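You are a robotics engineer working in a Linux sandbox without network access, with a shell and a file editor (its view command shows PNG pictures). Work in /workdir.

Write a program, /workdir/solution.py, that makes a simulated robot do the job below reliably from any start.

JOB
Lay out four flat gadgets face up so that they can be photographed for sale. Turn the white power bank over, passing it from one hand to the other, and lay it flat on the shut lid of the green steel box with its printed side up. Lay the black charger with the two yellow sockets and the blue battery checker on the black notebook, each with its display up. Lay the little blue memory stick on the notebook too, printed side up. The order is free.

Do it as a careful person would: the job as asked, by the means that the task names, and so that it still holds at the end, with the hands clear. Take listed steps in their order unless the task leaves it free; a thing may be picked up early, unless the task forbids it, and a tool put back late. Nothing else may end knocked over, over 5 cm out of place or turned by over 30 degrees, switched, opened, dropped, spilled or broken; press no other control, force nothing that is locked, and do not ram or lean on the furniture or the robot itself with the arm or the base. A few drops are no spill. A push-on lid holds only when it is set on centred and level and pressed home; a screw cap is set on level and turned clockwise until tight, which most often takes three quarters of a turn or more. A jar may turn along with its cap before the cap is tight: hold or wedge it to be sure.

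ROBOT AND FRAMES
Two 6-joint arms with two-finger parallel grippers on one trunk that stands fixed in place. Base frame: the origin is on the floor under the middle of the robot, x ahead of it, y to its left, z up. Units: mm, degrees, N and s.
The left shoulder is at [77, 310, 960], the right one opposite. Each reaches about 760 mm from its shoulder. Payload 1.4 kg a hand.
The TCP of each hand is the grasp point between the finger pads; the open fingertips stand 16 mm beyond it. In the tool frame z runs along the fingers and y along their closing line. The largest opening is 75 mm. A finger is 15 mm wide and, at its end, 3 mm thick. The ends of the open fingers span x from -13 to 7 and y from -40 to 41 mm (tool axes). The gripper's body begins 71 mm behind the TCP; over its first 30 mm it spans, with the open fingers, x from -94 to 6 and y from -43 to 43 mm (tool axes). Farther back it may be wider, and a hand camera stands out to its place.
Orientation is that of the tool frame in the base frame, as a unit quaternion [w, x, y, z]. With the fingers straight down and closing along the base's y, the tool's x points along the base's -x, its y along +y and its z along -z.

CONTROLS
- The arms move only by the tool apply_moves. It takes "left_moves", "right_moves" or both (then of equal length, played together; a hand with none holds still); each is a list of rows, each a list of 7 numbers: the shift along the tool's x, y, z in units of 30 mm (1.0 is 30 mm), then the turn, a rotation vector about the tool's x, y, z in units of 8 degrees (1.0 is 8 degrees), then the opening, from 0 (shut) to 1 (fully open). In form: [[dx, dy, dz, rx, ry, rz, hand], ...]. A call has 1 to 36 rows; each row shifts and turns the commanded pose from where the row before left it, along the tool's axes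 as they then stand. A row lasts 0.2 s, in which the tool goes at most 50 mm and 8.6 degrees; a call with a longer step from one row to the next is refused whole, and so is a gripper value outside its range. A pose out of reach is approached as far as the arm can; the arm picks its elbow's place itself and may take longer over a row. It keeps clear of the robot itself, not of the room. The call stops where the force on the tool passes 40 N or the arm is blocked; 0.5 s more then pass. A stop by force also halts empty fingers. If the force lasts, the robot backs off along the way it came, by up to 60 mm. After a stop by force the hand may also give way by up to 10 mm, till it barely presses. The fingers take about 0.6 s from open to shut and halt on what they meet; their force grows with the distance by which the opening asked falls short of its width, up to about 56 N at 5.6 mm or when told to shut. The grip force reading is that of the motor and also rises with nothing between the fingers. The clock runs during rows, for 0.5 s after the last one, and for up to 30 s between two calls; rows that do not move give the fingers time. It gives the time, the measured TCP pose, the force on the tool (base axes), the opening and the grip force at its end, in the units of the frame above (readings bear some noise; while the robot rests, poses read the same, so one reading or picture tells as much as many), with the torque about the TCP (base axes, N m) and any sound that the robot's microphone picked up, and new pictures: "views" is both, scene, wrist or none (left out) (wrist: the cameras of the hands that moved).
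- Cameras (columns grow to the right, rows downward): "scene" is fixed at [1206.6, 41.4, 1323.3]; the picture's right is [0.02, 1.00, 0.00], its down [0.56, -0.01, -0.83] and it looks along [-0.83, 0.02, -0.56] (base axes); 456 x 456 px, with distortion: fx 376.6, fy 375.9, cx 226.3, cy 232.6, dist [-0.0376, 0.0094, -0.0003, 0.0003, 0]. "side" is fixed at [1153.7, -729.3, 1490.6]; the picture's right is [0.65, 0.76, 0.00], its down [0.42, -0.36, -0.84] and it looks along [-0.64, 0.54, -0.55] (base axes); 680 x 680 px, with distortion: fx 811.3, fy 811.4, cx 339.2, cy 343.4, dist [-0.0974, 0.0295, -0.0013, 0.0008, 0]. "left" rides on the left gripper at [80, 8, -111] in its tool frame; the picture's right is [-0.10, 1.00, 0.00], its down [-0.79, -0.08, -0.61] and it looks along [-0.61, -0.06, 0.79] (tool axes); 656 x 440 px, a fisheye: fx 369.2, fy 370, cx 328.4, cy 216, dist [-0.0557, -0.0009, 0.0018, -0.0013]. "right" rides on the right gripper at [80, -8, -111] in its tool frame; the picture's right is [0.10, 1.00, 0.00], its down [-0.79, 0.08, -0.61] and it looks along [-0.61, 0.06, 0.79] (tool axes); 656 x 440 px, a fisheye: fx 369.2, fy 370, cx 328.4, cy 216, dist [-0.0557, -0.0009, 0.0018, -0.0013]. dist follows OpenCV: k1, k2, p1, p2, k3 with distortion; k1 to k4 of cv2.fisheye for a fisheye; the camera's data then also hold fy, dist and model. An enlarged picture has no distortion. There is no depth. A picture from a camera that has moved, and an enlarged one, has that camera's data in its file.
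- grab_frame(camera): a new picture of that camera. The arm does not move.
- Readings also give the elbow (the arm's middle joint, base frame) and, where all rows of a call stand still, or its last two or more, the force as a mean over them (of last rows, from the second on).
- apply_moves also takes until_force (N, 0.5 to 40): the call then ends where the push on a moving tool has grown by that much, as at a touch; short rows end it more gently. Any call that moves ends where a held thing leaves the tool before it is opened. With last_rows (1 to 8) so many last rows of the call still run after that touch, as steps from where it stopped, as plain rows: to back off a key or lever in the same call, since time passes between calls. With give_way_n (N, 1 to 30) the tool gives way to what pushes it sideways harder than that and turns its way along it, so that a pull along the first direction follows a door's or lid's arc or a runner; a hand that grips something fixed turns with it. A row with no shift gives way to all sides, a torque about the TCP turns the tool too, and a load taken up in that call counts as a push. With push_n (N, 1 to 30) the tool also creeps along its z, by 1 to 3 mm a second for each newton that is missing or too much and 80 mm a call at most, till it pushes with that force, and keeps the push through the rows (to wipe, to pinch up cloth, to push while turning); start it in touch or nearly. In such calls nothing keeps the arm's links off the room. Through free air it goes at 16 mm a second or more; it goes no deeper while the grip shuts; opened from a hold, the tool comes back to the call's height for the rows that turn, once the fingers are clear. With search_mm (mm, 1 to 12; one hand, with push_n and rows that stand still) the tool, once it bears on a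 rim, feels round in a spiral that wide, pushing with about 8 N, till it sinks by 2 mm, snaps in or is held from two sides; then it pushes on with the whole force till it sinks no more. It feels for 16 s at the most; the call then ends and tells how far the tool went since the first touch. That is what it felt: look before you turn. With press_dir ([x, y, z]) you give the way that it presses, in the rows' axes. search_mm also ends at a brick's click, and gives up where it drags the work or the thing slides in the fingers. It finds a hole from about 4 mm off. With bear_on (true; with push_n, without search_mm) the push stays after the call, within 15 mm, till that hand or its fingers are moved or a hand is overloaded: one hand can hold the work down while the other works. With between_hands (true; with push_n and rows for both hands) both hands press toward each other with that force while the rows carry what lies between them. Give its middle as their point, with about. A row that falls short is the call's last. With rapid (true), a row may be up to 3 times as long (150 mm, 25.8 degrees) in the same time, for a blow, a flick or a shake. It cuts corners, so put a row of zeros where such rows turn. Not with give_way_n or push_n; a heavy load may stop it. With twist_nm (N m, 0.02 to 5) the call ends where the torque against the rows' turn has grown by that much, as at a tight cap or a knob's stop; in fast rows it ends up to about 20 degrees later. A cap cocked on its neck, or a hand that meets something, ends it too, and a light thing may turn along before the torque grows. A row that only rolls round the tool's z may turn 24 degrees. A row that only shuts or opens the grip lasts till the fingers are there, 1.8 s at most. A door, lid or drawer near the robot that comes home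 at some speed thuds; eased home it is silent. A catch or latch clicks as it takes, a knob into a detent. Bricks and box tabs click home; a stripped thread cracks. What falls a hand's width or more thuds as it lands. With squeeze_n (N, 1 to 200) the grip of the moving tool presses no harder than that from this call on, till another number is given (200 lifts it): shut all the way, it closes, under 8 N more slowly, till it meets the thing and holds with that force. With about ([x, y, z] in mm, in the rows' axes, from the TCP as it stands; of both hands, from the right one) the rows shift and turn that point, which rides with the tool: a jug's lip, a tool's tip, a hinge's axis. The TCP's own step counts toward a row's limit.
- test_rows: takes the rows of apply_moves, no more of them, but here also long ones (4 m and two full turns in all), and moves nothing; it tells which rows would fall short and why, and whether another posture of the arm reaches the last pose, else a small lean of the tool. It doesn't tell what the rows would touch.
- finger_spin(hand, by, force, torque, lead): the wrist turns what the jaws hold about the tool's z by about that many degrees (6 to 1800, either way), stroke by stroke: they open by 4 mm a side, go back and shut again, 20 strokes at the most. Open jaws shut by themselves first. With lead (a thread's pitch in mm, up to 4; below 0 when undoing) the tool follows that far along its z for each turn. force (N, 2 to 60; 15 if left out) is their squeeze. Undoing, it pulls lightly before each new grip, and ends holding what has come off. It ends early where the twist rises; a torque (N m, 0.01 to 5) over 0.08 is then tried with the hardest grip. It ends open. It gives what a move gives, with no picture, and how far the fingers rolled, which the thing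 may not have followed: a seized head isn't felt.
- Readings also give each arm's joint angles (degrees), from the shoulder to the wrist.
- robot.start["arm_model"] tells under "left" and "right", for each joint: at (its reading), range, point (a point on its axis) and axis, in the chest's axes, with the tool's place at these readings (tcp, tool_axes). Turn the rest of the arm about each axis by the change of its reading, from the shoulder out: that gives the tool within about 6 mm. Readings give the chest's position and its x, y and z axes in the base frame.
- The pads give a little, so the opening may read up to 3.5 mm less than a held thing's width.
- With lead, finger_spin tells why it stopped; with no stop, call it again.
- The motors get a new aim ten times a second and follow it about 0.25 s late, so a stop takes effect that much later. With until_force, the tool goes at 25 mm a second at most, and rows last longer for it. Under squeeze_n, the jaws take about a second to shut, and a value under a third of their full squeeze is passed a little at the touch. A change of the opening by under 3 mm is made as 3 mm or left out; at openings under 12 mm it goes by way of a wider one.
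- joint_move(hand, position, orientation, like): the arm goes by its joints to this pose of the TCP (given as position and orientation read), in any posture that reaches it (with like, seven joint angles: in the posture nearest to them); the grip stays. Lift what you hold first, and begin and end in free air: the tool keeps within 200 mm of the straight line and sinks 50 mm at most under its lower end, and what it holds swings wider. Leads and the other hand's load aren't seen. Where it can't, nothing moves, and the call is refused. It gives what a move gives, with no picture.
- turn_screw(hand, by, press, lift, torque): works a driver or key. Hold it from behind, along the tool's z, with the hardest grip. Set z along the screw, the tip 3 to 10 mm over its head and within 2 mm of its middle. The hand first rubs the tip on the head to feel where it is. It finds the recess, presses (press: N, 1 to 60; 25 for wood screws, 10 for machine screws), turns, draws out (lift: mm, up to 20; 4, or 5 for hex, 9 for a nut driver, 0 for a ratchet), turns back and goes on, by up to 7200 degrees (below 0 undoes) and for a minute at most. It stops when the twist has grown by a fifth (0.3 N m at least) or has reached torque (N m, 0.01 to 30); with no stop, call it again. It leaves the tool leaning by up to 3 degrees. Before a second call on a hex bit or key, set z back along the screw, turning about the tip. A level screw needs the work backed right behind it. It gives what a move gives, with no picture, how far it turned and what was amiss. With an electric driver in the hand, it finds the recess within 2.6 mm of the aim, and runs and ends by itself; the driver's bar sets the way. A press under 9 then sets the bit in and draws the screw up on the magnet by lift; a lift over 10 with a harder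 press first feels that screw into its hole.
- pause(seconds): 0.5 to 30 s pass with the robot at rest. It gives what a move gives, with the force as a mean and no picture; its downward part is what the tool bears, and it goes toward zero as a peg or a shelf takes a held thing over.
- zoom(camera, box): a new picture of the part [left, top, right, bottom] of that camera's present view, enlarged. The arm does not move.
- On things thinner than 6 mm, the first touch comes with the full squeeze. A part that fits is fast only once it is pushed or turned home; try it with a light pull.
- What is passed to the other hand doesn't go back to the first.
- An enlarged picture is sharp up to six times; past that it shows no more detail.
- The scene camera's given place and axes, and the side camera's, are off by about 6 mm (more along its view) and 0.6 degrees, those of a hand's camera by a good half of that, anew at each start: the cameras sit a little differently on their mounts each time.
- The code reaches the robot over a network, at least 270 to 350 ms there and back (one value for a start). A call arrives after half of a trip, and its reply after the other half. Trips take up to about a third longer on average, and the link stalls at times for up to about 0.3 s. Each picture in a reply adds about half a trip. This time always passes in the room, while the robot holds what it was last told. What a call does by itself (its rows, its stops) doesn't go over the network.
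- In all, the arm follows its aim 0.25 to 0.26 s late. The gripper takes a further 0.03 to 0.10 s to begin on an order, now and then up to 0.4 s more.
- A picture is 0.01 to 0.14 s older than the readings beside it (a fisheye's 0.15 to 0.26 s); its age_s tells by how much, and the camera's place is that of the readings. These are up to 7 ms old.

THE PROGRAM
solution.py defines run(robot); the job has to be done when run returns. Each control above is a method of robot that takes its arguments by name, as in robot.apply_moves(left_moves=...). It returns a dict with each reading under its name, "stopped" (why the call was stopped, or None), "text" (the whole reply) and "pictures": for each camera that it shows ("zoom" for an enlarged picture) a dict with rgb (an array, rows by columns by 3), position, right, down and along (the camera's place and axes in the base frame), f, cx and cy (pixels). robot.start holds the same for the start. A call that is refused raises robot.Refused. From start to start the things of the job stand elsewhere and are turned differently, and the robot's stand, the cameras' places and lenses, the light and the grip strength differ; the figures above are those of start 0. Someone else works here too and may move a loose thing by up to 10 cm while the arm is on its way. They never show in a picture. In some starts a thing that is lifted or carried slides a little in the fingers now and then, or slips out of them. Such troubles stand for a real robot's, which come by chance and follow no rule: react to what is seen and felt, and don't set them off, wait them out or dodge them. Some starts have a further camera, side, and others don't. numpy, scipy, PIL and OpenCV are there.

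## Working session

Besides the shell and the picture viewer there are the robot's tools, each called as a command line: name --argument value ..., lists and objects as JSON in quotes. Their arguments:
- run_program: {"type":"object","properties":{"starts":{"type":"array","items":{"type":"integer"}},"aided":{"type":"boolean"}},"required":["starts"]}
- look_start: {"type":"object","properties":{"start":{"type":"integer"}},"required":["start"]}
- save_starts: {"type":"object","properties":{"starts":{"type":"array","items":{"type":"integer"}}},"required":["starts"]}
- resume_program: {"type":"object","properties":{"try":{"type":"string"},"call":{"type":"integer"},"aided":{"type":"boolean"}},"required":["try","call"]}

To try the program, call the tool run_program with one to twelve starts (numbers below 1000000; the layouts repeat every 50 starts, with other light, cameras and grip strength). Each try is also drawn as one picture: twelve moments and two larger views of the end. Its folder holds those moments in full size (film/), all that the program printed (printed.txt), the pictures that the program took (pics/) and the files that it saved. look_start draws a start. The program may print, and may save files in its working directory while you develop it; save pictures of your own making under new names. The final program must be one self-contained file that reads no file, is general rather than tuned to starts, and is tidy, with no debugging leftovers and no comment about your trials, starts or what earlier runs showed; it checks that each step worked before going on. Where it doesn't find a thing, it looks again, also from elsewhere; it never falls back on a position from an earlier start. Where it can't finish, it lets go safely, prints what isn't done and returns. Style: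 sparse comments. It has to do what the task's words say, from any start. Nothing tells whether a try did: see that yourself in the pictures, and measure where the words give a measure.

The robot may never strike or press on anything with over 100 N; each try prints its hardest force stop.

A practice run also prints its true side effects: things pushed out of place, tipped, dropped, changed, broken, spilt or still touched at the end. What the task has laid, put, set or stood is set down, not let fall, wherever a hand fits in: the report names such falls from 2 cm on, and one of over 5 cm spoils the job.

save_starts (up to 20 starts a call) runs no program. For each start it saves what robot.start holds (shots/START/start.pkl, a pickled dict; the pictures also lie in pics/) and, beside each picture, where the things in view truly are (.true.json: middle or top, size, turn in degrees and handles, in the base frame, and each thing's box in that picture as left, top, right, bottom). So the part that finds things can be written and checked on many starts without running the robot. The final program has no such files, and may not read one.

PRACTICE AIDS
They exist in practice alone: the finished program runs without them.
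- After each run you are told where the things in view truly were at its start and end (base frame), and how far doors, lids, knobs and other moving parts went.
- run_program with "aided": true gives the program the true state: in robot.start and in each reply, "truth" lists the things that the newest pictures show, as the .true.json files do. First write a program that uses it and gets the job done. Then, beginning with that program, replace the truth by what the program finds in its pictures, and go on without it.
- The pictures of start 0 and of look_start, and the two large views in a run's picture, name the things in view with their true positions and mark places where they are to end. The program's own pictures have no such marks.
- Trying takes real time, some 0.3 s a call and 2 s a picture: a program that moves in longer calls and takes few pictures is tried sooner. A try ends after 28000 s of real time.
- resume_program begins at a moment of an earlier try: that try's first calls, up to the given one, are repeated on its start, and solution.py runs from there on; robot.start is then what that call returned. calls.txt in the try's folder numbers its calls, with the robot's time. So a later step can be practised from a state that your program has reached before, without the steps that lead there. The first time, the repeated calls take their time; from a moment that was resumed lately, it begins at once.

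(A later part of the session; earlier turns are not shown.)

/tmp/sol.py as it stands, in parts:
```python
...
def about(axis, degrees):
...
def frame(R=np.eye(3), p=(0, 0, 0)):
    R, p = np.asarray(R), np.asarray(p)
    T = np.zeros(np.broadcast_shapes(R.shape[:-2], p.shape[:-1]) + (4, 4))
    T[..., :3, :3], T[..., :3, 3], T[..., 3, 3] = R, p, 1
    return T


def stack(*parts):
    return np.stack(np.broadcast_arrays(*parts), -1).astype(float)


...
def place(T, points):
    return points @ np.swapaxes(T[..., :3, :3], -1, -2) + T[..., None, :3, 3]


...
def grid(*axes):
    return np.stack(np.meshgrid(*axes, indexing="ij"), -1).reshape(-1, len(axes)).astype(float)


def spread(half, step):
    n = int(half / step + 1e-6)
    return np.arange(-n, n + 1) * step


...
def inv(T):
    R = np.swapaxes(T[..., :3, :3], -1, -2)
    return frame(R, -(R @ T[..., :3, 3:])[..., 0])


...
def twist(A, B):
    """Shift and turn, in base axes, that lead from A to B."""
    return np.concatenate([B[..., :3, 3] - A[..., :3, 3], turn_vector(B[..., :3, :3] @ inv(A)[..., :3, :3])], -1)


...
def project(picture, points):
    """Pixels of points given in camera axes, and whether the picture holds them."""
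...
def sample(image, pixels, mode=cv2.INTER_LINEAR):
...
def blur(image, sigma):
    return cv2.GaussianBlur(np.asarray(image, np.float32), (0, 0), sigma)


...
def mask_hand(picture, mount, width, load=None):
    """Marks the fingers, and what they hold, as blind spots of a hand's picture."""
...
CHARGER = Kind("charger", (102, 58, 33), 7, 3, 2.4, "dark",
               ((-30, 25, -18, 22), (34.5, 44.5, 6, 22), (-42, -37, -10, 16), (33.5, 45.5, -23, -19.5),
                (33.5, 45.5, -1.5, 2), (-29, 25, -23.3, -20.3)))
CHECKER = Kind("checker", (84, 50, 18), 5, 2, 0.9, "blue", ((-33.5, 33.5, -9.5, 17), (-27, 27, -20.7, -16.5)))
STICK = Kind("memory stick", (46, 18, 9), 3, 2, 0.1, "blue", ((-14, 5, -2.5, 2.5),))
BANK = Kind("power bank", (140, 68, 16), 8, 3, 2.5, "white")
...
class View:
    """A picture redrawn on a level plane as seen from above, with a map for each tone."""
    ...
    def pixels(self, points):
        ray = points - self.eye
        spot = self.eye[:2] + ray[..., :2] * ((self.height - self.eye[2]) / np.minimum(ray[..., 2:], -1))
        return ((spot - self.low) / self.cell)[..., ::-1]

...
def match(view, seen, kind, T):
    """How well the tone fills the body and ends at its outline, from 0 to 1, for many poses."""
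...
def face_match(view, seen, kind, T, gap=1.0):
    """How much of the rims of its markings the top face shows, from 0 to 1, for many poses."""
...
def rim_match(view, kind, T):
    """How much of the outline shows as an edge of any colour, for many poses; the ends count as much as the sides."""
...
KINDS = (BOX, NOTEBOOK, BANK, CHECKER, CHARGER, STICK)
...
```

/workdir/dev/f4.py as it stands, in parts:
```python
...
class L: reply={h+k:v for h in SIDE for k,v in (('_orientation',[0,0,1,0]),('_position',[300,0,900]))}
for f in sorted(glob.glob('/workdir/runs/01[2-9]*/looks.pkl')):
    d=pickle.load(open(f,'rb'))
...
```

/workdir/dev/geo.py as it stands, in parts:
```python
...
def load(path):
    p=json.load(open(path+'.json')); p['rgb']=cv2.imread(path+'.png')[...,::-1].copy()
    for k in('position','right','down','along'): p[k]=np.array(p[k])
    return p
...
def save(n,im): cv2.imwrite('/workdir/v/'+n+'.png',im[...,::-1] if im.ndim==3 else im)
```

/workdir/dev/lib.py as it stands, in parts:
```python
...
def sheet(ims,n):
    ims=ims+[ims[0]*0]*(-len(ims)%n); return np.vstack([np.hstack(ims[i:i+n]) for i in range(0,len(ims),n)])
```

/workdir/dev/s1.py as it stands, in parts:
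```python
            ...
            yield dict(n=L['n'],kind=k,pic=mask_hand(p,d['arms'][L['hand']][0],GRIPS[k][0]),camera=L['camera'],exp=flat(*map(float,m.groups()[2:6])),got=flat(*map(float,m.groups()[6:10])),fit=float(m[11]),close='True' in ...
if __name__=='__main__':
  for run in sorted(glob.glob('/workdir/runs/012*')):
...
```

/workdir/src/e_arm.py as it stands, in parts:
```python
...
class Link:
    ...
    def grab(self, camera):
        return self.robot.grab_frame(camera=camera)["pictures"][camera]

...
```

View /workdir/runs/013_start103/film.png

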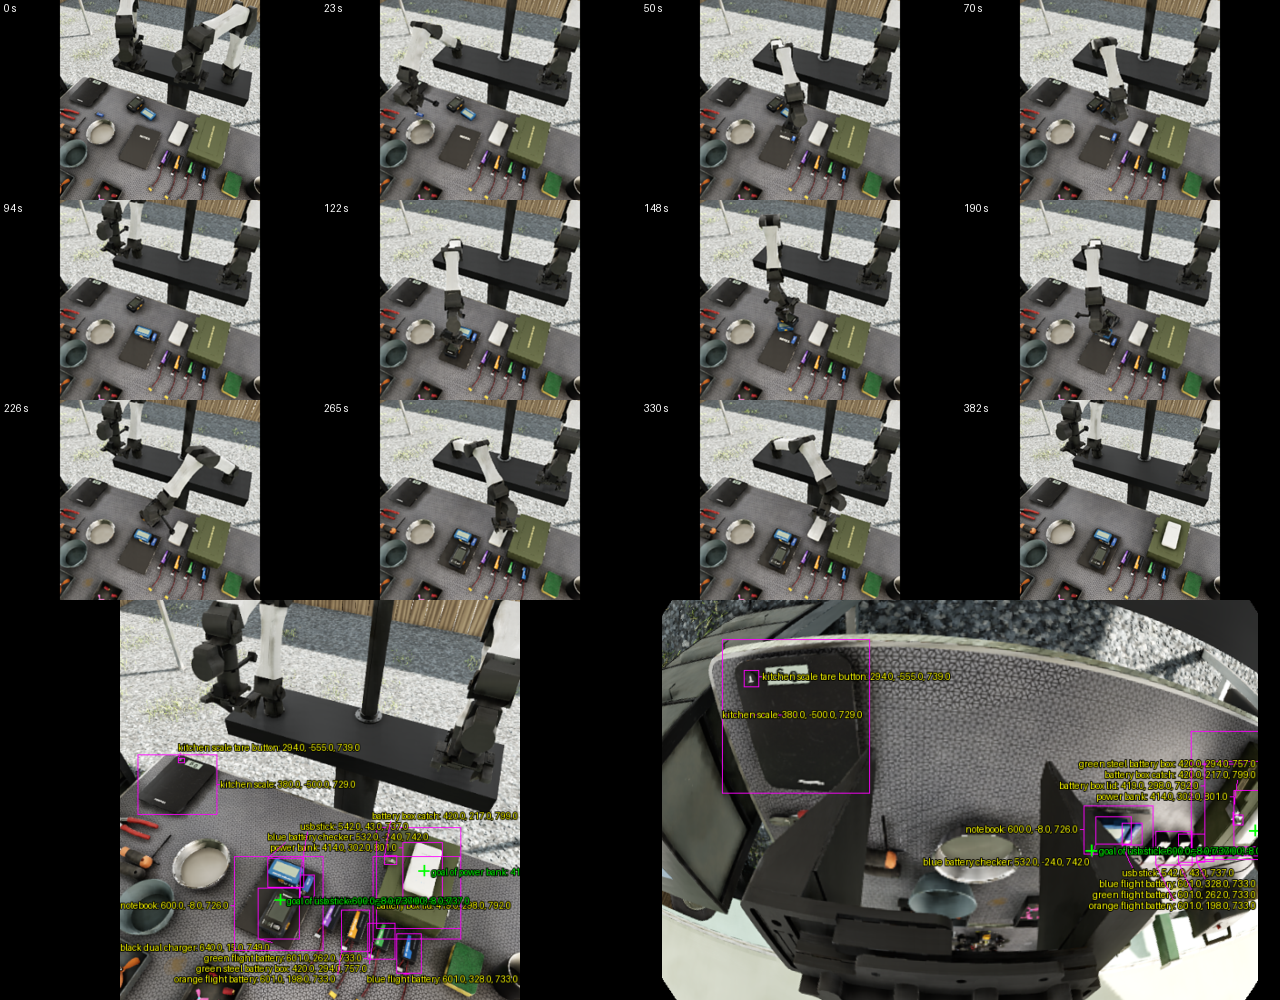

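```bash
cd /workdir; cat > dev/near.py <<'EOF'
# near.py RUN n1 n2 ... : pictures returned by those calls (calls.txt order)
import sys,glob,cv2,numpy as np,re
run='/workdir/runs/'+sys.argv[1]
calls=[l for l in open(run+'/calls.txt')]
pics=sorted(glob.glob(run+'/pics/*.png'),key=lambda f:int(f.split('/')[-1].split('_')[0]))
pics=[f for f in pics if not f.split('/')[-1].startswith('000_')]
n=0;idx={}
k=0
for l in calls:
    m=re.match(r'\s*(\d+)',l)
    if m and ('grab_frame' in l or 'zoom' in l): idx[int(m[1])]=pics[k] if k<len(pics) else None; k+=1
ims=[]
for a in sys.argv[2:]:
    im=cv2.imread(idx[int(a)]); print(a,idx[int(a)]); im=cv2.resize(im,(int(im.shape[1]*440/im.shape[0]),440)); cv2.putText(im,a,(5,20),0,0.7,(0,255,255),2); ims.append(im)
rows=[];r=[]
for im in ims:
    if sum(i.shape[1] for i in r)+im.shape[1]>1400: rows.append(r); r=[]
    r.append(im)
rows.append(r); rows=[np.hstack(r) for r in rows]; w=max(r.shape[1] for r in rows)
cv2.imwrite('/workdir/v/near.png',np.vstack([np.pad(r,((0,0),(0,w-r.shape[1]),(0,0))) for r in rows]))
EOF
sed -n 70,76p runs/013_start103/calls.txt | cut -c1-150; python3 dev/near.py 013_start103 68 73 74 82
```

```text
70 112.3 s apply_moves
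71 114.8 s apply_moves
72 119.1 s apply_moves
73 119.3 s grab_frame
74 119.9 s zoom
75 122.0 s apply_moves
76 123.6 s apply_moves
68 /workdir/runs/013_start103/pics/083_right.png
73 /workdir/runs/013_start103/pics/089_right.png
74 /workdir/runs/013_start103/pics/090_zoom.png
82 /workdir/runs/013_start103/pics/100_right.png
```

View /workdir/v/near.png

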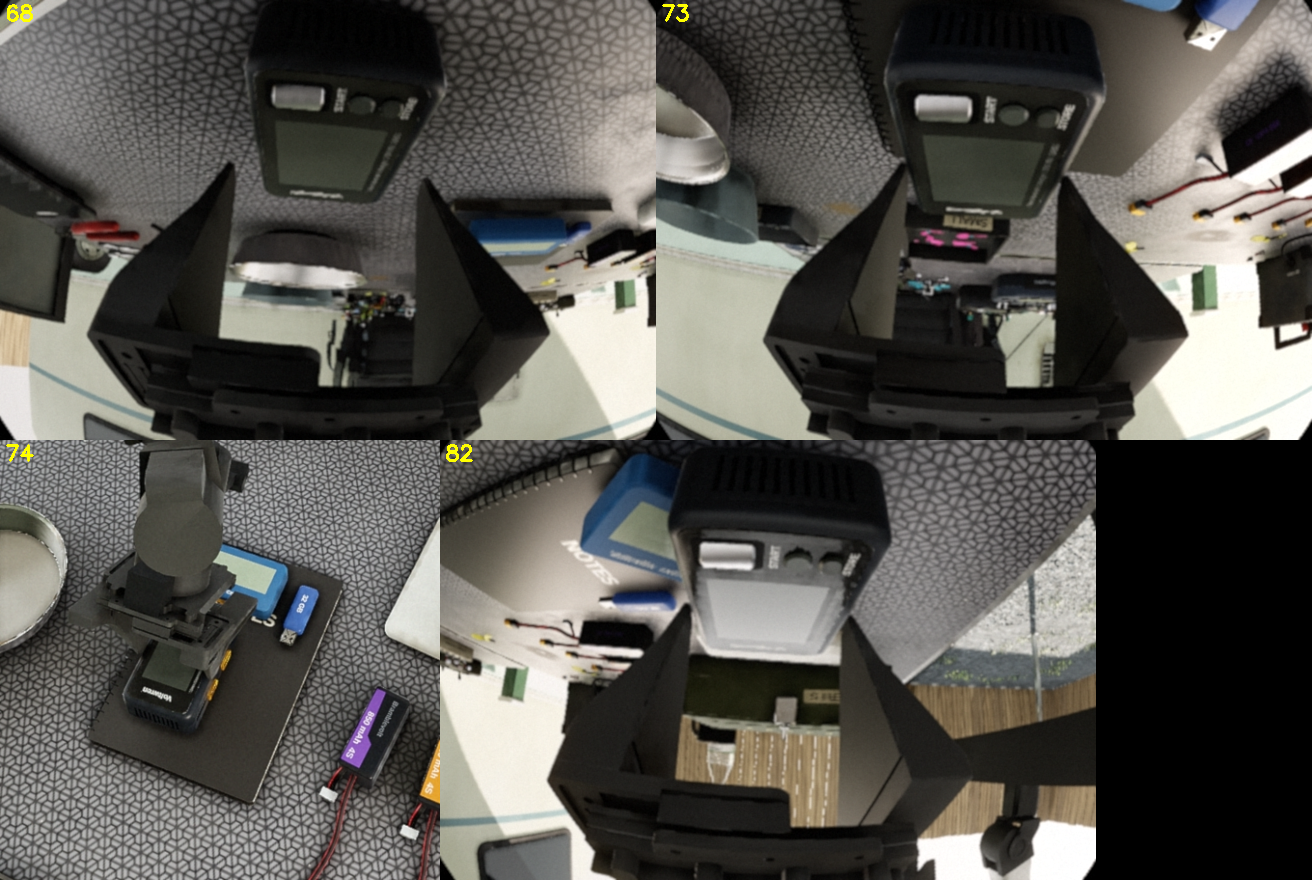

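```bash
cd /workdir; sed -n 135,152p runs/013_start103/log.txt | cut -c1-190; cat > dev/h5.py <<'EOF'
from lib import *
import re
def picindex(run):
    pics=[f for f in sorted(glob.glob(run+'/pics/*.png'),key=lambda f:int(f.split('/')[-1].split('_')[0])) if not f.split('/')[-1].startswith('000_')]
    ns=[int(l.split()[0]) for l in open(run+'/calls.txt') if 'grab_frame' in l or 'zoom' in l]
    return dict(zip(ns,[f[:-4] for f in pics]))
def carries(pat):
    for run in sorted(glob.glob('/workdir/runs/'+pat)):
        d=pickle.load(open(run+'/looks.pkl','rb')); idx=picindex(run)
        for L in d['looks']:
            if L['load']:
                k=[k for k in KINDS if k.name==L['load'][0]][0]; mount=d['arms'][L['hand']][0]
                yield dict(name=run.split('start')[-1]+':%d'%L['n'],kind=k,grasp=L['load'][1],mount=mount,camera=L['camera'],pic=load(idx[L['n']]),hand=L['hand'])
def box(im,c,G,col):
    k=c['kind']; h=np.array(k.size)/2; C=grid(*zip(-h,h)); segs=[(a,b) for a in C for b in C if np.count_nonzero(a-b)==1 and (a[2]>0 and b[2]>0)]
    for x0,x1,y0,y1 in k.marks[:1]:
        r=np.array([[x0,y0,h[2]],[x1,y0,h[2]],[x1,y1,h[2]],[x0,y1,h[2]],[x0,y0,h[2]]]); segs+=list(zip(r,r[1:]))
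    for a,b in segs:
        uv,_=project(c['pic'],place(inv(c['mount'])@inv(G),a+(b-a)*np.linspace(0,1,12)[:,None])); cv2.polylines(im,[uv.astype(np.int32)],False,col,1)
if __name__=='__main__':
    ims=[]
    for c in carries(sys.argv[1]):
        im=c['pic']['rgb'].copy(); box(im,c,c['grasp'],(255,0,0)); im=cv2.resize(im[:300,150:510],None,fx=0.55,fy=0.55,interpolation=cv2.INTER_AREA); cv2.putText(im,c['name'],(2,160),0,0.45,(255,255,0),1); ims.append(im)
    print(len(ims)); save('h5',sheet(ims,8))
EOF
cd dev; python3 h5.py '013*'
```

```text
  65  103.6           <- None at <333.5 -164.6 807.1 az-12.3 t-34.0 r-0.1> w74.6 F[1.3 0.3 2.7]
  65  103.6         sight(right, charger, False)
  66  103.6           look right dlevel [-0.5 -0.1  0.   0. ]
  66  103.6           settle charger [349.8 -169.0 736.5 y167.4] -> ([349.7 -168.2 736.5 y167.0], 1.15)
  66  103.6           <- 0.00 [349.8 -169.0 736.5 y167.0] hand <333.6 -165.5 806.6 az-12.3 t-34.0 r-0.2> res [ 0.  -0.7 -0.4 -0.1  0.   0. ]
  67  106.7         line(right, <345.8 -168.1 776.0 az-13.0 t-34.0 r0.0>, 12) -> None at <344.3 -169.1 775.3 az-12.8 t-33.7 r-0.3> w74.6 F[-0.9  0.8  0.3]
  67  106.7         trim(right, <345.8 -168.1 776.0 az-13.0 t-34.0 r0.0>, [3.  2.4 3.  1.2 1.2 1.2], 4) -> None [-1.4  1.4  0.1 -0.1 -0.3  0.3]
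  67  106.7         sight(right, charger, True)
  68  106.7           look right dlevel [-0.  -0.   0.1  0.1]
  68  106.7           settle charger [349.8 -169.0 736.5 y167.0] -> ([351.2 -169.6 736.5 y167.0], 1.12)
  68  106.7           <- 0.00 [349.8 -169.0 736.5 y167.0] hand <342.9 -168.3 775.1 az-12.6 t-33.6 r-0.3> res [-1.2  0.2 -0.6 -0.1  0.1  0.1]
  68  106.7         <- <345.8 -168.1 743.1 az-13.0 t-34.0 r0.0> 
  68  106.7       descend(right, <345.8 -168.1 743.1 az-13.0 t-34.0 r0.0>)
  69  110.7         line(right, <345.8 -168.1 743.1 az-13.0 t-34.0 r0.0>, 5) -> None at <345.9 -169.3 742.8 az-12.8 t-33.9 r-0.1> w74.6 F[-0.4  1.4  2.9]
  69  110.7         <- True at <345.9 -169.3 742.8 az-12.8 t-33.9 r-0.1> w74.6 F[-0.4  1.4  2.9]
  70  112.3       set_width(right, 0) -> None at <345.9 -169.0 742.8 az-12.8 t-33.9 r-0.1> w63.1 F[ 0.1 -0.2  2.7]
  71  114.8       line(right, <345.9 -169.0 764.8 az-12.8 t-33.9 r-0.1>, 6) -> None at <348.4 -167.7 765.8 az-12.9 t-34.1 r0.2> w61.2 F[-0.1  0.6 -0.6]
  71  114.8     lay(right, [604.5 -37.8 749.5 y-176.9], notebook)
48
```

View /workdir/v/h5.png

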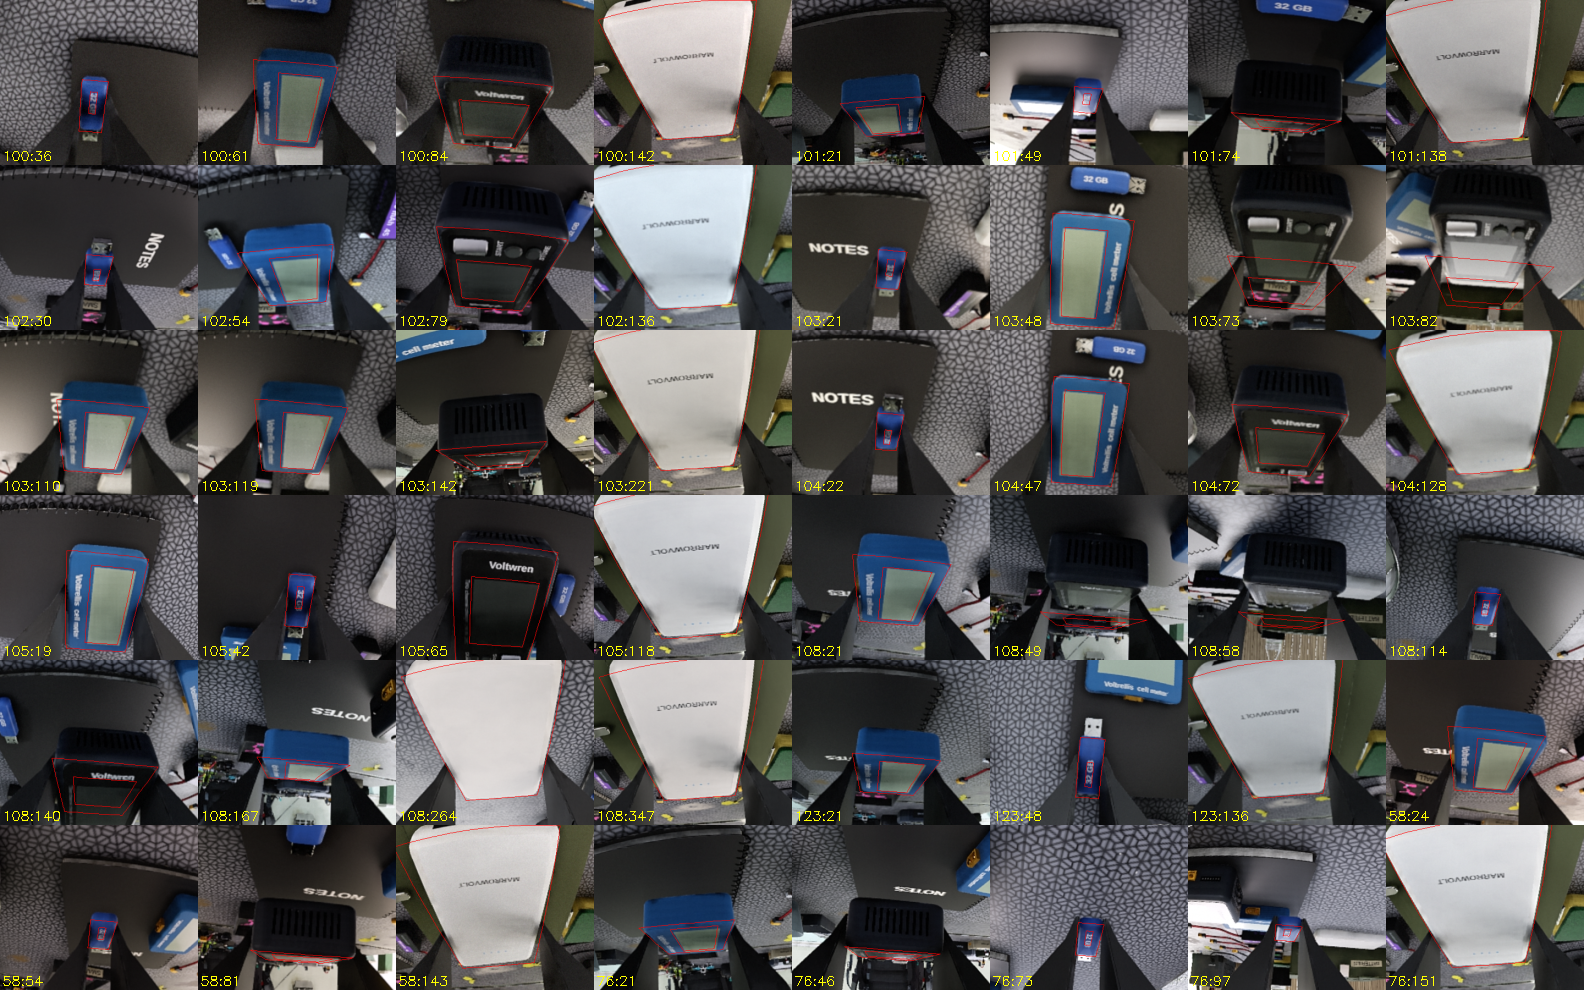

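```bash
cd /workdir/dev; cat > h6.py <<'EOF'
from h5 import *
def end_any(view, kind, T):
    x, y, z = np.array(kind.size) / 2
    near = np.sign(place(inv(T), view.eye[None])[..., :1])
    rise, run = np.linspace(kind.bevel + 2 - z, z - kind.bevel - 2, 5), np.linspace(kind.corner - y, y - kind.corner, 6)
    back, foot = x - 0.8 * kind.corner, 0.4 * kind.bevel
    rim = np.concatenate([stack(back, -y, rise), stack(back, y, rise), stack(x - foot, run, foot - z)])
    out = np.repeat([[0, -1, 0], [0, 1, 0], [0.5, 0, -0.8]], [5, 5, 6], 0)
    image=blur(view.edges['any'],0.8/view.cell)
    inner, outer = (view.pixels(place(T, (rim + side * 1.5 * out) * stack(near[..., 0], 1, 1))) for side in (-1, 1))
    c=np.abs(sample(image, inner) - sample(image, outer)).max(-1)*sample(view.seen, inner) * sample(view.seen, outer)
    return (c/(c+0.15)).mean(-1)
def fitload(c,mode=0):
    k=c['kind']; width={CHARGER:62,CHECKER:51.6,STICK:16.8,BANK:67}[k]
    eye=frame(about(0,180),(0,0,120)); pic=mask_hand(c['pic'],c['mount'],width)
    view=View(pic,eye,(-110,-70),(110,100),0.5,0)
    tool=eye@inv(c['mount']); G=c['grasp']
    def poses(g): return tool@frame(about(1,g[:,2]),stack(g[:,0],0,g[:,1]))@inv(G)
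    def score(g):
        P=poses(g); s=rim_match(view,k,P)+0.6*end_any(view,k,P)
        if k.marks: s=s+0.6*face_match(view,view.seen,k,P,1.2)
        return s-np.linalg.norm(g,axis=1)/250
    g=grid(spread(18,2),np.arange(-6,29,2),spread(15,3)); s=score(g); b=g[s.argmax()]; s0=score(np.zeros((1,3)))[0]
    g=b+grid(spread(2,1),spread(2,1),spread(3,1)); s=score(g); b=g[s.argmax()]
    return b,s.max(),s0,inv(inv(tool)@poses(b[None])[0]),view
if __name__=='__main__':
    ims=[];t=time.time()
    for c in carries(sys.argv[1]):
        b,s,s0,G,v=fitload(c); d=twist(np.eye(4),c['grasp']@inv(G))
        print(c['name'],c['kind'].name[-5:],b,'%.2f %.2f'%(s,s0),d[[0,2,4]])
        im=c['pic']['rgb'].copy(); box(im,c,G,(255,0,0)); im=cv2.resize(im[:300,150:510],None,fx=0.55,fy=0.55,interpolation=cv2.INTER_AREA); cv2.putText(im,c['name'],(2,160),0,0.45,(255,255,0),1); ims.append(im)
    print((time.time()-t)/len(ims)); save('h5',sheet(ims,8))
EOF
python3 h6.py '013*'
```

```text
100:36 stick [0. 0. 0.] 1.65 1.65 [0. 0. 0.]
100:61 ecker [-1.  1. -1.] 1.63 1.62 [ 1.34 -0.74 -1.  ]
100:84 arger [-1.  0. -1.] 1.51 1.45 [ 1.02  0.51 -1.  ]
100:142  bank [ 0. -2.  1.] 0.97 0.88 [-1.03  2.05  1.  ]
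101:21 ecker [-1.  0. -1.] 1.54 1.49 [-0.99  0.9   1.  ]
101:49 stick [-2.  3. -4.] 1.19 1.09 [ 4.19 -0.64 -4.  ]
101:74 arger [-1. -1.  0.] 0.92 0.79 [-0.    1.41 -0.  ]
101:138  bank [-2.  0.  1.] 0.90 0.76 [1.64 1.1  1.  ]
102:30 stick [-3.  0.  5.] 1.45 1.41 [-1.51  0.87 -5.  ]
102:54 ecker [-2.  1. -1.] 1.68 1.60 [ 2.4   0.13 -1.  ]
102:79 arger [ 2. -3.  0.] 1.55 1.47 [ 3.14  1.77 -0.  ]
102:136  bank [-2. -1.  2.] 0.86 0.69 [1.05 2.22 2.  ]
103:21 stick [-3. -1.  3.] 1.55 1.11 [1.82 1.65 3.  ]
103:48 ecker [0. 1. 0.] 1.73 1.72 [ 0.17 -0.98 -0.  ]
103:73 arger [15. 17. -3.] 1.23 0.79 [  2.61 -22.28   3.  ]
103:82 arger [17. 12. -3.] 1.25 0.82 [  7.06 -19.25   3.  ]
103:110 ecker [0. 0. 0.] 1.66 1.66 [ 0.  0. -0.]
103:119 ecker [0. 0. 0.] 1.66 1.66 [ 0.  0. -0.]
103:142 arger [-3.  3.  1.] 0.99 0.76 [ 4.14 -0.71  1.  ]
103:221  bank [-3. -1.  3.] 0.84 0.63 [1.8  2.88 3.  ]
104:22 stick [ 1.  0. -1.] 1.54 1.53 [ 0.73 -0.19  1.  ]
104:47 ecker [0. 0. 0.] 1.79 1.79 [-0.  0. -0.]
104:72 arger [ 0. -1.  0.] 1.47 1.44 [-0.45  0.89  0.  ]
104:128  bank [0. 0. 0.] 0.89 0.89 [ 0.  0. -0.]
105:19 ecker [ 0. -1.  0.] 1.70 1.69 [-0.  1.  0.]
105:42 stick [-2. -1.  3.] 1.64 1.53 [1.37 0.83 3.  ]
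105:65 arger [-1.  0. -1.] 1.48 1.39 [ 1.1   0.07 -1.  ]
105:118  bank [-5.  2.  4.] 0.88 0.65 [4.7  1.36 4.  ]
108:21 ecker [0. 0. 0.] 1.53 1.53 [0. 0. 0.]
108:49 arger [15. 10.  2.] 1.17 0.54 [ -3.73 -18.34   2.  ]
108:58 arger [ 13.   0. -13.] 1.07 0.46 [ -8.48  -4.76 -13.  ]
108:114 stick [-2.  0.  2.] 1.15 1.09 [ 1.4  -0.03  2.  ]
108:140 arger [-13.   7. -12.] 1.02 0.48 [ 15.4    3.93 -12.  ]
108:167 ecker [0. 0. 0.] 1.38 1.38 [-0.  0. -0.]
108:264  bank [-2. -1.  2.] 0.75 0.66 [1.05 2.25 2.  ]
108:347  bank [-2.  3. -1.] 0.94 0.78 [ 3.25 -2.12 -1.  ]
123:21 ecker [ 1. -1.  0.] 1.61 1.60 [-1.39  0.27 -0.  ]
123:48 stick [0. 3. 1.] 1.65 1.49 [ 1.26 -2.8  -1.  ]
123:136  bank [-3.  2.  2.] 0.89 0.80 [ 3.2  -0.04  2.  ]
58:24 ecker [ 1. -2.  2.] 1.36 1.30 [-2.13  1.65  2.  ]
58:54 stick [ 0. -1.  1.] 1.54 1.52 [-0.68  0.73  1.  ]
58:81 arger [ 0. -3. -3.] 0.81 0.77 [-1.89  3.12 -3.  ]
58:143  bank [-1.  5. -1.] 0.82 0.58 [ 3.22 -4.35 -1.  ]
76:21 ecker [-1.  0. -1.] 1.57 1.48 [ 0.93  0.79 -1.  ]
76:46 arger [ -7.  13. -15.] 0.94 0.94 [ 14.36   5.44 -15.  ]
76:73 stick [-2. -1.  3.] 1.16 1.08 [0.78 0.52 3.  ]
76:97 stick [ -6.  -6. -14.] 1.00 0.77 [  2.93  14.47 -14.  ]
76:151  bank [-3.  0.  3.] 0.83 0.63 [2.15 2.03 3.  ]
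0.11000556747118632
```

View /workdir/v/h5.png

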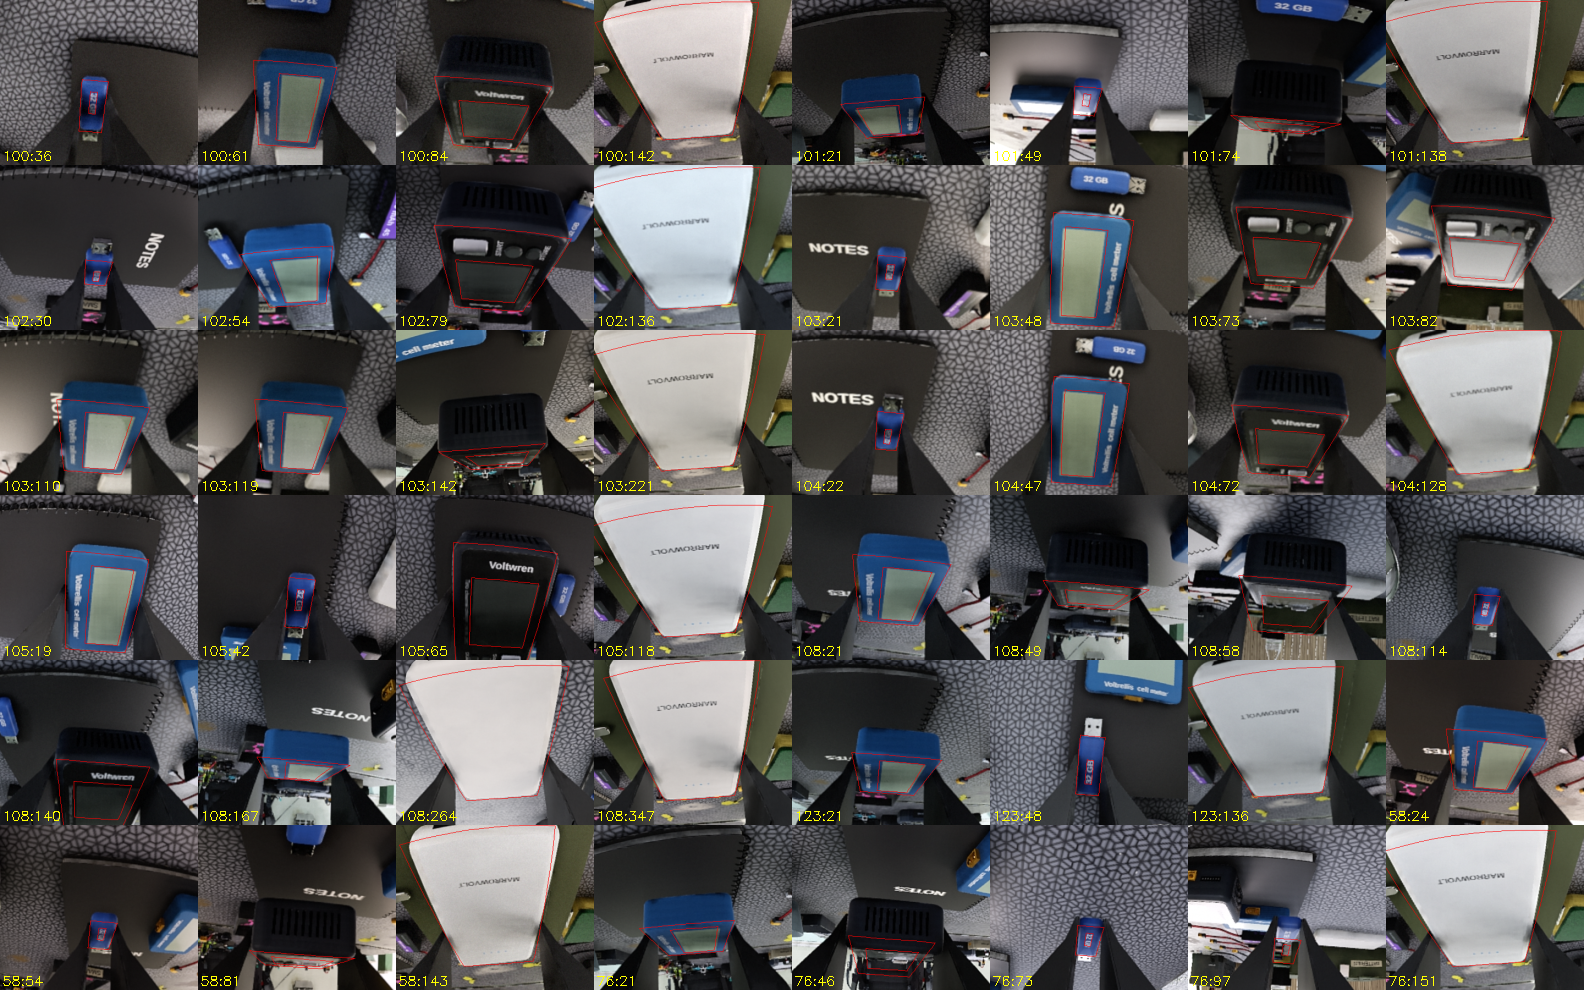

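```bash
cd /workdir; awk '$1>=44 && $1<=70' runs/013_start108/log.txt | grep -vE "park|register" | cut -c1-190; awk '$1>=134 && $1<=150' runs/013_start108/log.txt | cut -c1-190
```

```text
  44   66.6           look right dlevel [ 0.5  0.1 -0.1  0.2]
  44   66.6           settle charger [340.5 -328.0 736.5 y-90.8] -> ([340.1 -338.3 736.5 y-89.2], 0.24)
  44   66.6           <- 0.00 [340.5 -328.0 736.5 y-90.8] hand <340.1 -308.5 776.4 az-90.5 t-44.9 r0.2> res [-0.3  0.4 -0.1  0.1 -0.3 -0. ]
  44   66.6         <- <340.8 -308.6 741.8 az-90.8 t-45.0 r0.0> 
  44   66.6       descend(right, <340.8 -308.6 741.8 az-90.8 t-45.0 r0.0>)
  45   70.4         line(right, <340.8 -308.6 741.8 az-90.8 t-45.0 r0.0>, 5) -> None at <339.3 -308.8 742.0 az-91.0 t-45.1 r-0.2> w74.8 F[-1.8 -0.4  1.4]
  45   70.4         <- True at <339.3 -308.8 742.0 az-91.0 t-45.1 r-0.2> w74.8 F[-1.8 -0.4  1.4]
  46   72.0       set_width(right, 0) -> None at <340.4 -308.9 741.9 az-90.8 t-45.1 r-0.3> w63.0 F[0.2 1.3 2.8]
  47   74.5       line(right, <340.4 -308.9 763.9 az-90.8 t-45.1 r-0.3>, 6) -> None at <340.3 -310.3 764.1 az-91.1 t-45.6 r-0.5> w61.3 F[-0.3  0.  -4. ]
  47   74.5     lay(right, [710.8 -144.7 749.5 y16.3], notebook)
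  47   74.5       travel(right, <692.5 -150.0 782.9 az16.3 t-45.0 r0.0>)
  48   80.7         <- None at <688.9 -149.5 779.5 az16.4 t-44.1 r0.1> w61.3 F[-3.5 -0.7  0.3]
  49   80.7       look right dlevel [ 1.8  0.1 -0.  -0. ]
  49   80.7       follow_support(right, notebook)
  50   80.7         settle notebook [667.9 -126.0 726.5 y16.3] -> ([667.9 -126.3 726.5 y16.2], 0.85)
  50   80.7         <- [0.0 0.0 0.0 y0.0] 
  50   80.7       trim(right, <692.5 -150.0 782.9 az16.3 t-45.0 r0.0>, (6, 4, 6, 2, 2, 2), 1) -> None [-3.1 -1.8  1.2  0.2 -0.9 -0. ]
  51   83.6       line(right, <692.5 -150.0 764.9 az16.3 t-45.0 r0.0>, 8) -> None at <694.4 -148.9 773.9 az16.2 t-45.7 r0.1> w61.3 F[-8.4 -2.5  1.9]
  52   85.2         line(right, <692.5 -150.0 764.9 az16.3 t-45.0 r0.0>) -> None at <696.1 -148.9 774.1 az16.4 t-45.9 r-0.1> w61.3 F[-6.6 -1.8  1.2]
  53   86.8         line(right, <692.5 -150.0 764.9 az16.3 t-45.0 r0.0>) -> None at <697.0 -149.8 773.3 az16.5 t-46.2 r-0.1> w61.3 F[-14.   -2.8   3.7]
  54   88.4         line(right, <692.5 -150.0 764.9 az16.3 t-45.0 r0.0>) -> None at <697.0 -149.3 773.5 az16.2 t-46.2 r-0.1> w61.3 F[1.5 1.1 3.6]
  54   88.4       trim(right, <692.5 -150.0 764.9 az16.3 t-45.0 r0.0>, (3, 2, 3, 1.20, 1.20, 1.20), 3) -> None [ 9.3  0.6  2.9 -0.1  1.2  0.1]
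  54   88.4       touch_down(right, <692.5 -150.0 754.9 az16.3 t-45.0 r0.0>, 5)
  55   91.6         line(right, <692.5 -150.0 749.9 az16.3 t-45.0 r0.0>, 4, None) -> None at <702.4 -148.2 771.7 az16.0 t-47.6 r-0.3> w61.3 F[-3.5 -0.1  8.5]
  55   91.6         <- <692.5 -150.0 749.9 az16.3 t-45.0 r0.0> at <702.4 -148.2 771.7 az16.0 t-47.6 r-0.3> w61.3 F[-3.5 -0.1  8.5]
  56   93.2       line(right, <692.5 -150.0 782.9 az16.3 t-45.0 r0.0>) -> None at <693.0 -150.9 777.8 az16.1 t-45.3 r-0.1> w61.3 F[12.6  3.3 -4.8]
  56   93.2       !! lay: Setback the charger doesn't come down flat
  56   93.2     !! gadget_step: Setback the charger doesn't come down flat
  56   93.2   recover()
  56   93.2     set_aside(right)
  56   93.2       lay(right, [480.0 -75.0 736.5 y80.0], None, True)
  56   93.2         travel(right, <476.7 -93.8 769.9 az80.0 t-45.0 r0.0>)
  57   97.3           <- None at <481.8 -89.9 779.8 az80.6 t-46.6 r-1.2> w61.3 F[ 0.7 -0.6  2.8]
  58   97.3         look right dlevel [ 0.4 -0.2  0.1 -0.1]
  59   99.4           line(right, <476.7 -93.8 769.9 az80.0 t-45.0 r0.0>) -> None at <481.6 -89.6 779.6 az80.4 t-46.4 r-1.2> w61.3 F[-1.1  0.1  1.5]
  59   99.4         trim(right, <476.7 -93.8 769.9 az80.0 t-45.0 r0.0>, (6, 4, 6, 2, 2, 2), 1) -> None [10.5  4.1  3.4 -0.5  1.4  1.1]
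  60  101.6         line(right, <476.7 -93.8 751.9 az80.0 t-45.0 r0.0>, 8) -> None at <487.3 -85.2 776.2 az80.7 t-48.5 r-2.2> w61.3 F[-3.3 -1.2  7.3]
  61  103.6           line(right, <476.7 -93.8 751.9 az80.0 t-45.0 r0.0>) -> None at <487.5 -85.2 775.7 az80.4 t-48.6 r-1.9> w61.3 F[-3.  -1.2  7.4]
  62  105.6           line(right, <476.7 -93.8 751.9 az80.0 t-45.0 r0.0>) -> None at <488.3 -85.1 775.3 az80.5 t-48.4 r-2.0> w61.3 F[-4.  -1.3  7.8]
  63  107.6           line(right, <476.7 -93.8 751.9 az80.0 t-45.0 r0.0>) -> None at <488.5 -85.6 775.3 az80.4 t-48.7 r-2.0> w61.3 F[ 1.  -0.4  8. ]
  63  107.6         trim(right, <476.7 -93.8 751.9 az80.0 t-45.0 r0.0>, (3, 2, 3, 1.20, 1.20, 1.20), 3) -> None [23.7 10.2  9.4 -1.1  3.7  1.7]
  63  107.6         touch_down(right, <476.7 -93.8 741.9 az80.0 t-45.0 r0.0>, 5)
  64  111.8           line(right, <476.7 -93.8 736.9 az80.0 t-45.0 r0.0>, 4, None) -> None at <489.9 -84.0 773.8 az80.6 t-49.5 r-2.0> w61.3 F[-5.3 -3.2 16.7]
  64  111.8           <- <476.7 -93.8 736.9 az80.0 t-45.0 r0.0> at <489.9 -84.0 773.8 az80.6 t-49.5 r-2.0> w61.3 F[-5.3 -3.2 16.7]
  65  113.0           STOPPED stopped in row 2 (right hand): the force on the tool passed its limit at 40 N (the readings are from after the stop); the commanded pose is now the measured one
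  65  113.0           !! set_width: Setback the right arm was stopped: stopped in row 2 (right hand): the force on the tool passed its limit at 40 N (the readings are from after the stop); t
  65  113.0         !! lay: Setback the right arm was stopped: stopped in row 2 (right hand): the force on the tool passed its limit at 40 N (the readings are from after the stop); the comma
  65  113.0       !! set_aside: Setback the right arm was stopped: stopped in row 2 (right hand): the force on the tool passed its limit at 40 N (the readings are from after the stop); the c
  66  114.4     set_width(right, 75.00) -> None at <474.8 -97.6 737.1 az79.5 t-45.5 r0.8> w75.0 F[0.2 0.2 0.1]
  67  116.3     line(right, <471.2 -118.7 773.1 az79.5 t-45.5 r0.8>) -> None at <468.0 -118.9 769.5 az79.4 t-44.6 r1.3> w75.0 F[-2.9  0.7 -2.1]
  67  116.3     travel(right, <225.0 -300.0 975.0 az-0.0 t-8.0 r0.0>, 75.00)
  68  120.4       <- None at <226.0 -298.2 977.9 az-0.4 t-7.7 r-0.6> w75.0 F[ 1.7  0.2 -0.9]
  68  120.4   survey()
 134  240.4         line(right, <479.4 -91.2 776.0 az64.4 t-27.0 r0.0>, 12) -> None at <477.5 -92.5 773.7 az64.2 t-26.1 r0.3> w75.0 F[0.4 0.2 2.1]
 134  240.4         trim(right, <479.4 -91.2 776.0 az64.4 t-27.0 r0.0>, [3.  2.4 3.  1.2 1.2 1.2], 4) -> None [-2.9 -1.2 -1.2  0.2 -0.9 -0.3]
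 134  240.4         sight(right, charger, True)
 135  240.4           look right dlevel [ 0.3 -0.  -0.1  0. ]
 135  240.4           settle charger [487.6 -74.2 736.5 y64.4] -> ([484.0 -67.2 736.5 y68.8], 0.46)
 135  240.4           <- 0.00 [487.6 -74.2 736.5 y64.4] hand <478.2 -92.9 774.0 az64.2 t-26.1 r0.2> res [ 3.  -1.7 -0.1 -0.4 -0.2 -0.1]
 135  240.4         <- <479.4 -91.2 743.5 az64.4 t-27.0 r0.0> 
 135  240.4       descend(right, <479.4 -91.2 743.5 az64.4 t-27.0 r0.0>)
 136  243.7         line(right, <479.4 -91.2 743.5 az64.4 t-27.0 r0.0>, 5) -> None at <478.0 -92.2 741.6 az64.2 t-26.0 r0.2> w75.0 F[ 0.3 -0.8  1.7]
 136  243.7         <- True at <478.0 -92.2 741.6 az64.2 t-26.0 r0.2> w75.0 F[ 0.3 -0.8  1.7]
 137  245.3       set_width(right, 0) -> None at <478.5 -91.9 741.7 az64.2 t-26.2 r0.2> w63.3 F[-0.1 -0.8  2.3]
 138  247.2       line(right, <478.5 -91.9 763.7 az64.2 t-26.2 r0.2>, 6) -> None at <476.5 -92.2 760.5 az64.3 t-25.3 r0.9> w63.3 F[-1.9 -1.6 -3.3]
 138  247.2     lay(right, [617.5 -103.1 749.5 y16.3], notebook)
 138  247.2       travel(right, <598.4 -108.7 782.7 az16.3 t-27.0 r0.0>)
 139  250.4         <- None at <599.0 -109.2 781.0 az16.0 t-26.6 r-0.7> w63.3 F[ 7.2  2.1 -2.1]
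 140  250.4       look right dlevel [0.6 0.1 0.  0.4]
 140  250.4       follow_support(right, notebook)
 141  250.4         settle notebook [667.9 -125.9 726.5 y16.3] -> ([668.0 -126.0 726.5 y16.2], 0.90)
 141  250.4         <- [0.0 0.0 0.0 y0.0] 
 141  250.4       trim(right, <598.4 -108.7 782.7 az16.3 t-27.0 r0.0>, (6, 4, 6, 2, 2, 2), 1) -> None [-0.9 -0.1 -0.8 -0.5 -0.4  0.4]
 142  253.2       line(right, <598.4 -108.7 764.7 az16.3 t-27.0 r0.0>, 8) -> None at <594.9 -111.4 761.5 az16.2 t-25.7 r-0.3> w63.3 F[-3.7 -0.8  0.3]
 143  254.6         line(right, <598.4 -108.7 764.7 az16.3 t-27.0 r0.0>) -> None at <597.9 -108.9 761.9 az16.1 t-26.7 r-0.2> w63.3 F[ 7.9  2.8 -1.8]
 143  254.6       trim(right, <598.4 -108.7 764.7 az16.3 t-27.0 r0.0>, (3, 2, 3, 1.20, 1.20, 1.20), 3) -> None [-1.7  0.1 -2.2 -0.3 -0.3  0. ]
 143  254.6       touch_down(right, <598.4 -108.7 754.7 az16.3 t-27.0 r0.0>, 5)
 144  256.4         line(right, <598.4 -108.7 749.7 az16.3 t-27.0 r0.0>, 4, None) -> None at <596.3 -110.2 753.7 az15.9 t-26.4 r-0.0> w63.3 F[-4.8 -0.7  4.1]
 144  256.4         <- <598.4 -108.7 749.7 az16.3 t-27.0 r0.0> at <596.3 -110.2 753.7 az15.9 t-26.4 r-0.0> w63.3 F[-4.8 -0.7  4.1]
 145  258.0       set_width(right, 72.00) -> None at <597.5 -109.8 750.5 az16.1 t-27.0 r0.1> w72.2 F[-2.8 -0.4  3.4]
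 146  260.4       line(right, <598.4 -108.7 794.7 az16.3 t-27.0 r0.0>, 9, <598.4 -108.7 749.7 az16.3 t-27.0 r0.0>) -> None at <599.6 -108.7 791.1 az16.0 t-26.9 r0.0> w72.2 F[ 0.9 -0.3 -1.6]
 146  260.4   survey()
 146  260.4     park()
 146  260.4       travel(right, <225.0 -300.0 975.0 az-0.0 t-8.0 r0.0>, 75.00)
 147  264.2         <- None at <225.1 -297.4 977.7 az-0.3 t-7.8 r-0.5> w75.0 F[1.1 1.8 2.3]
```

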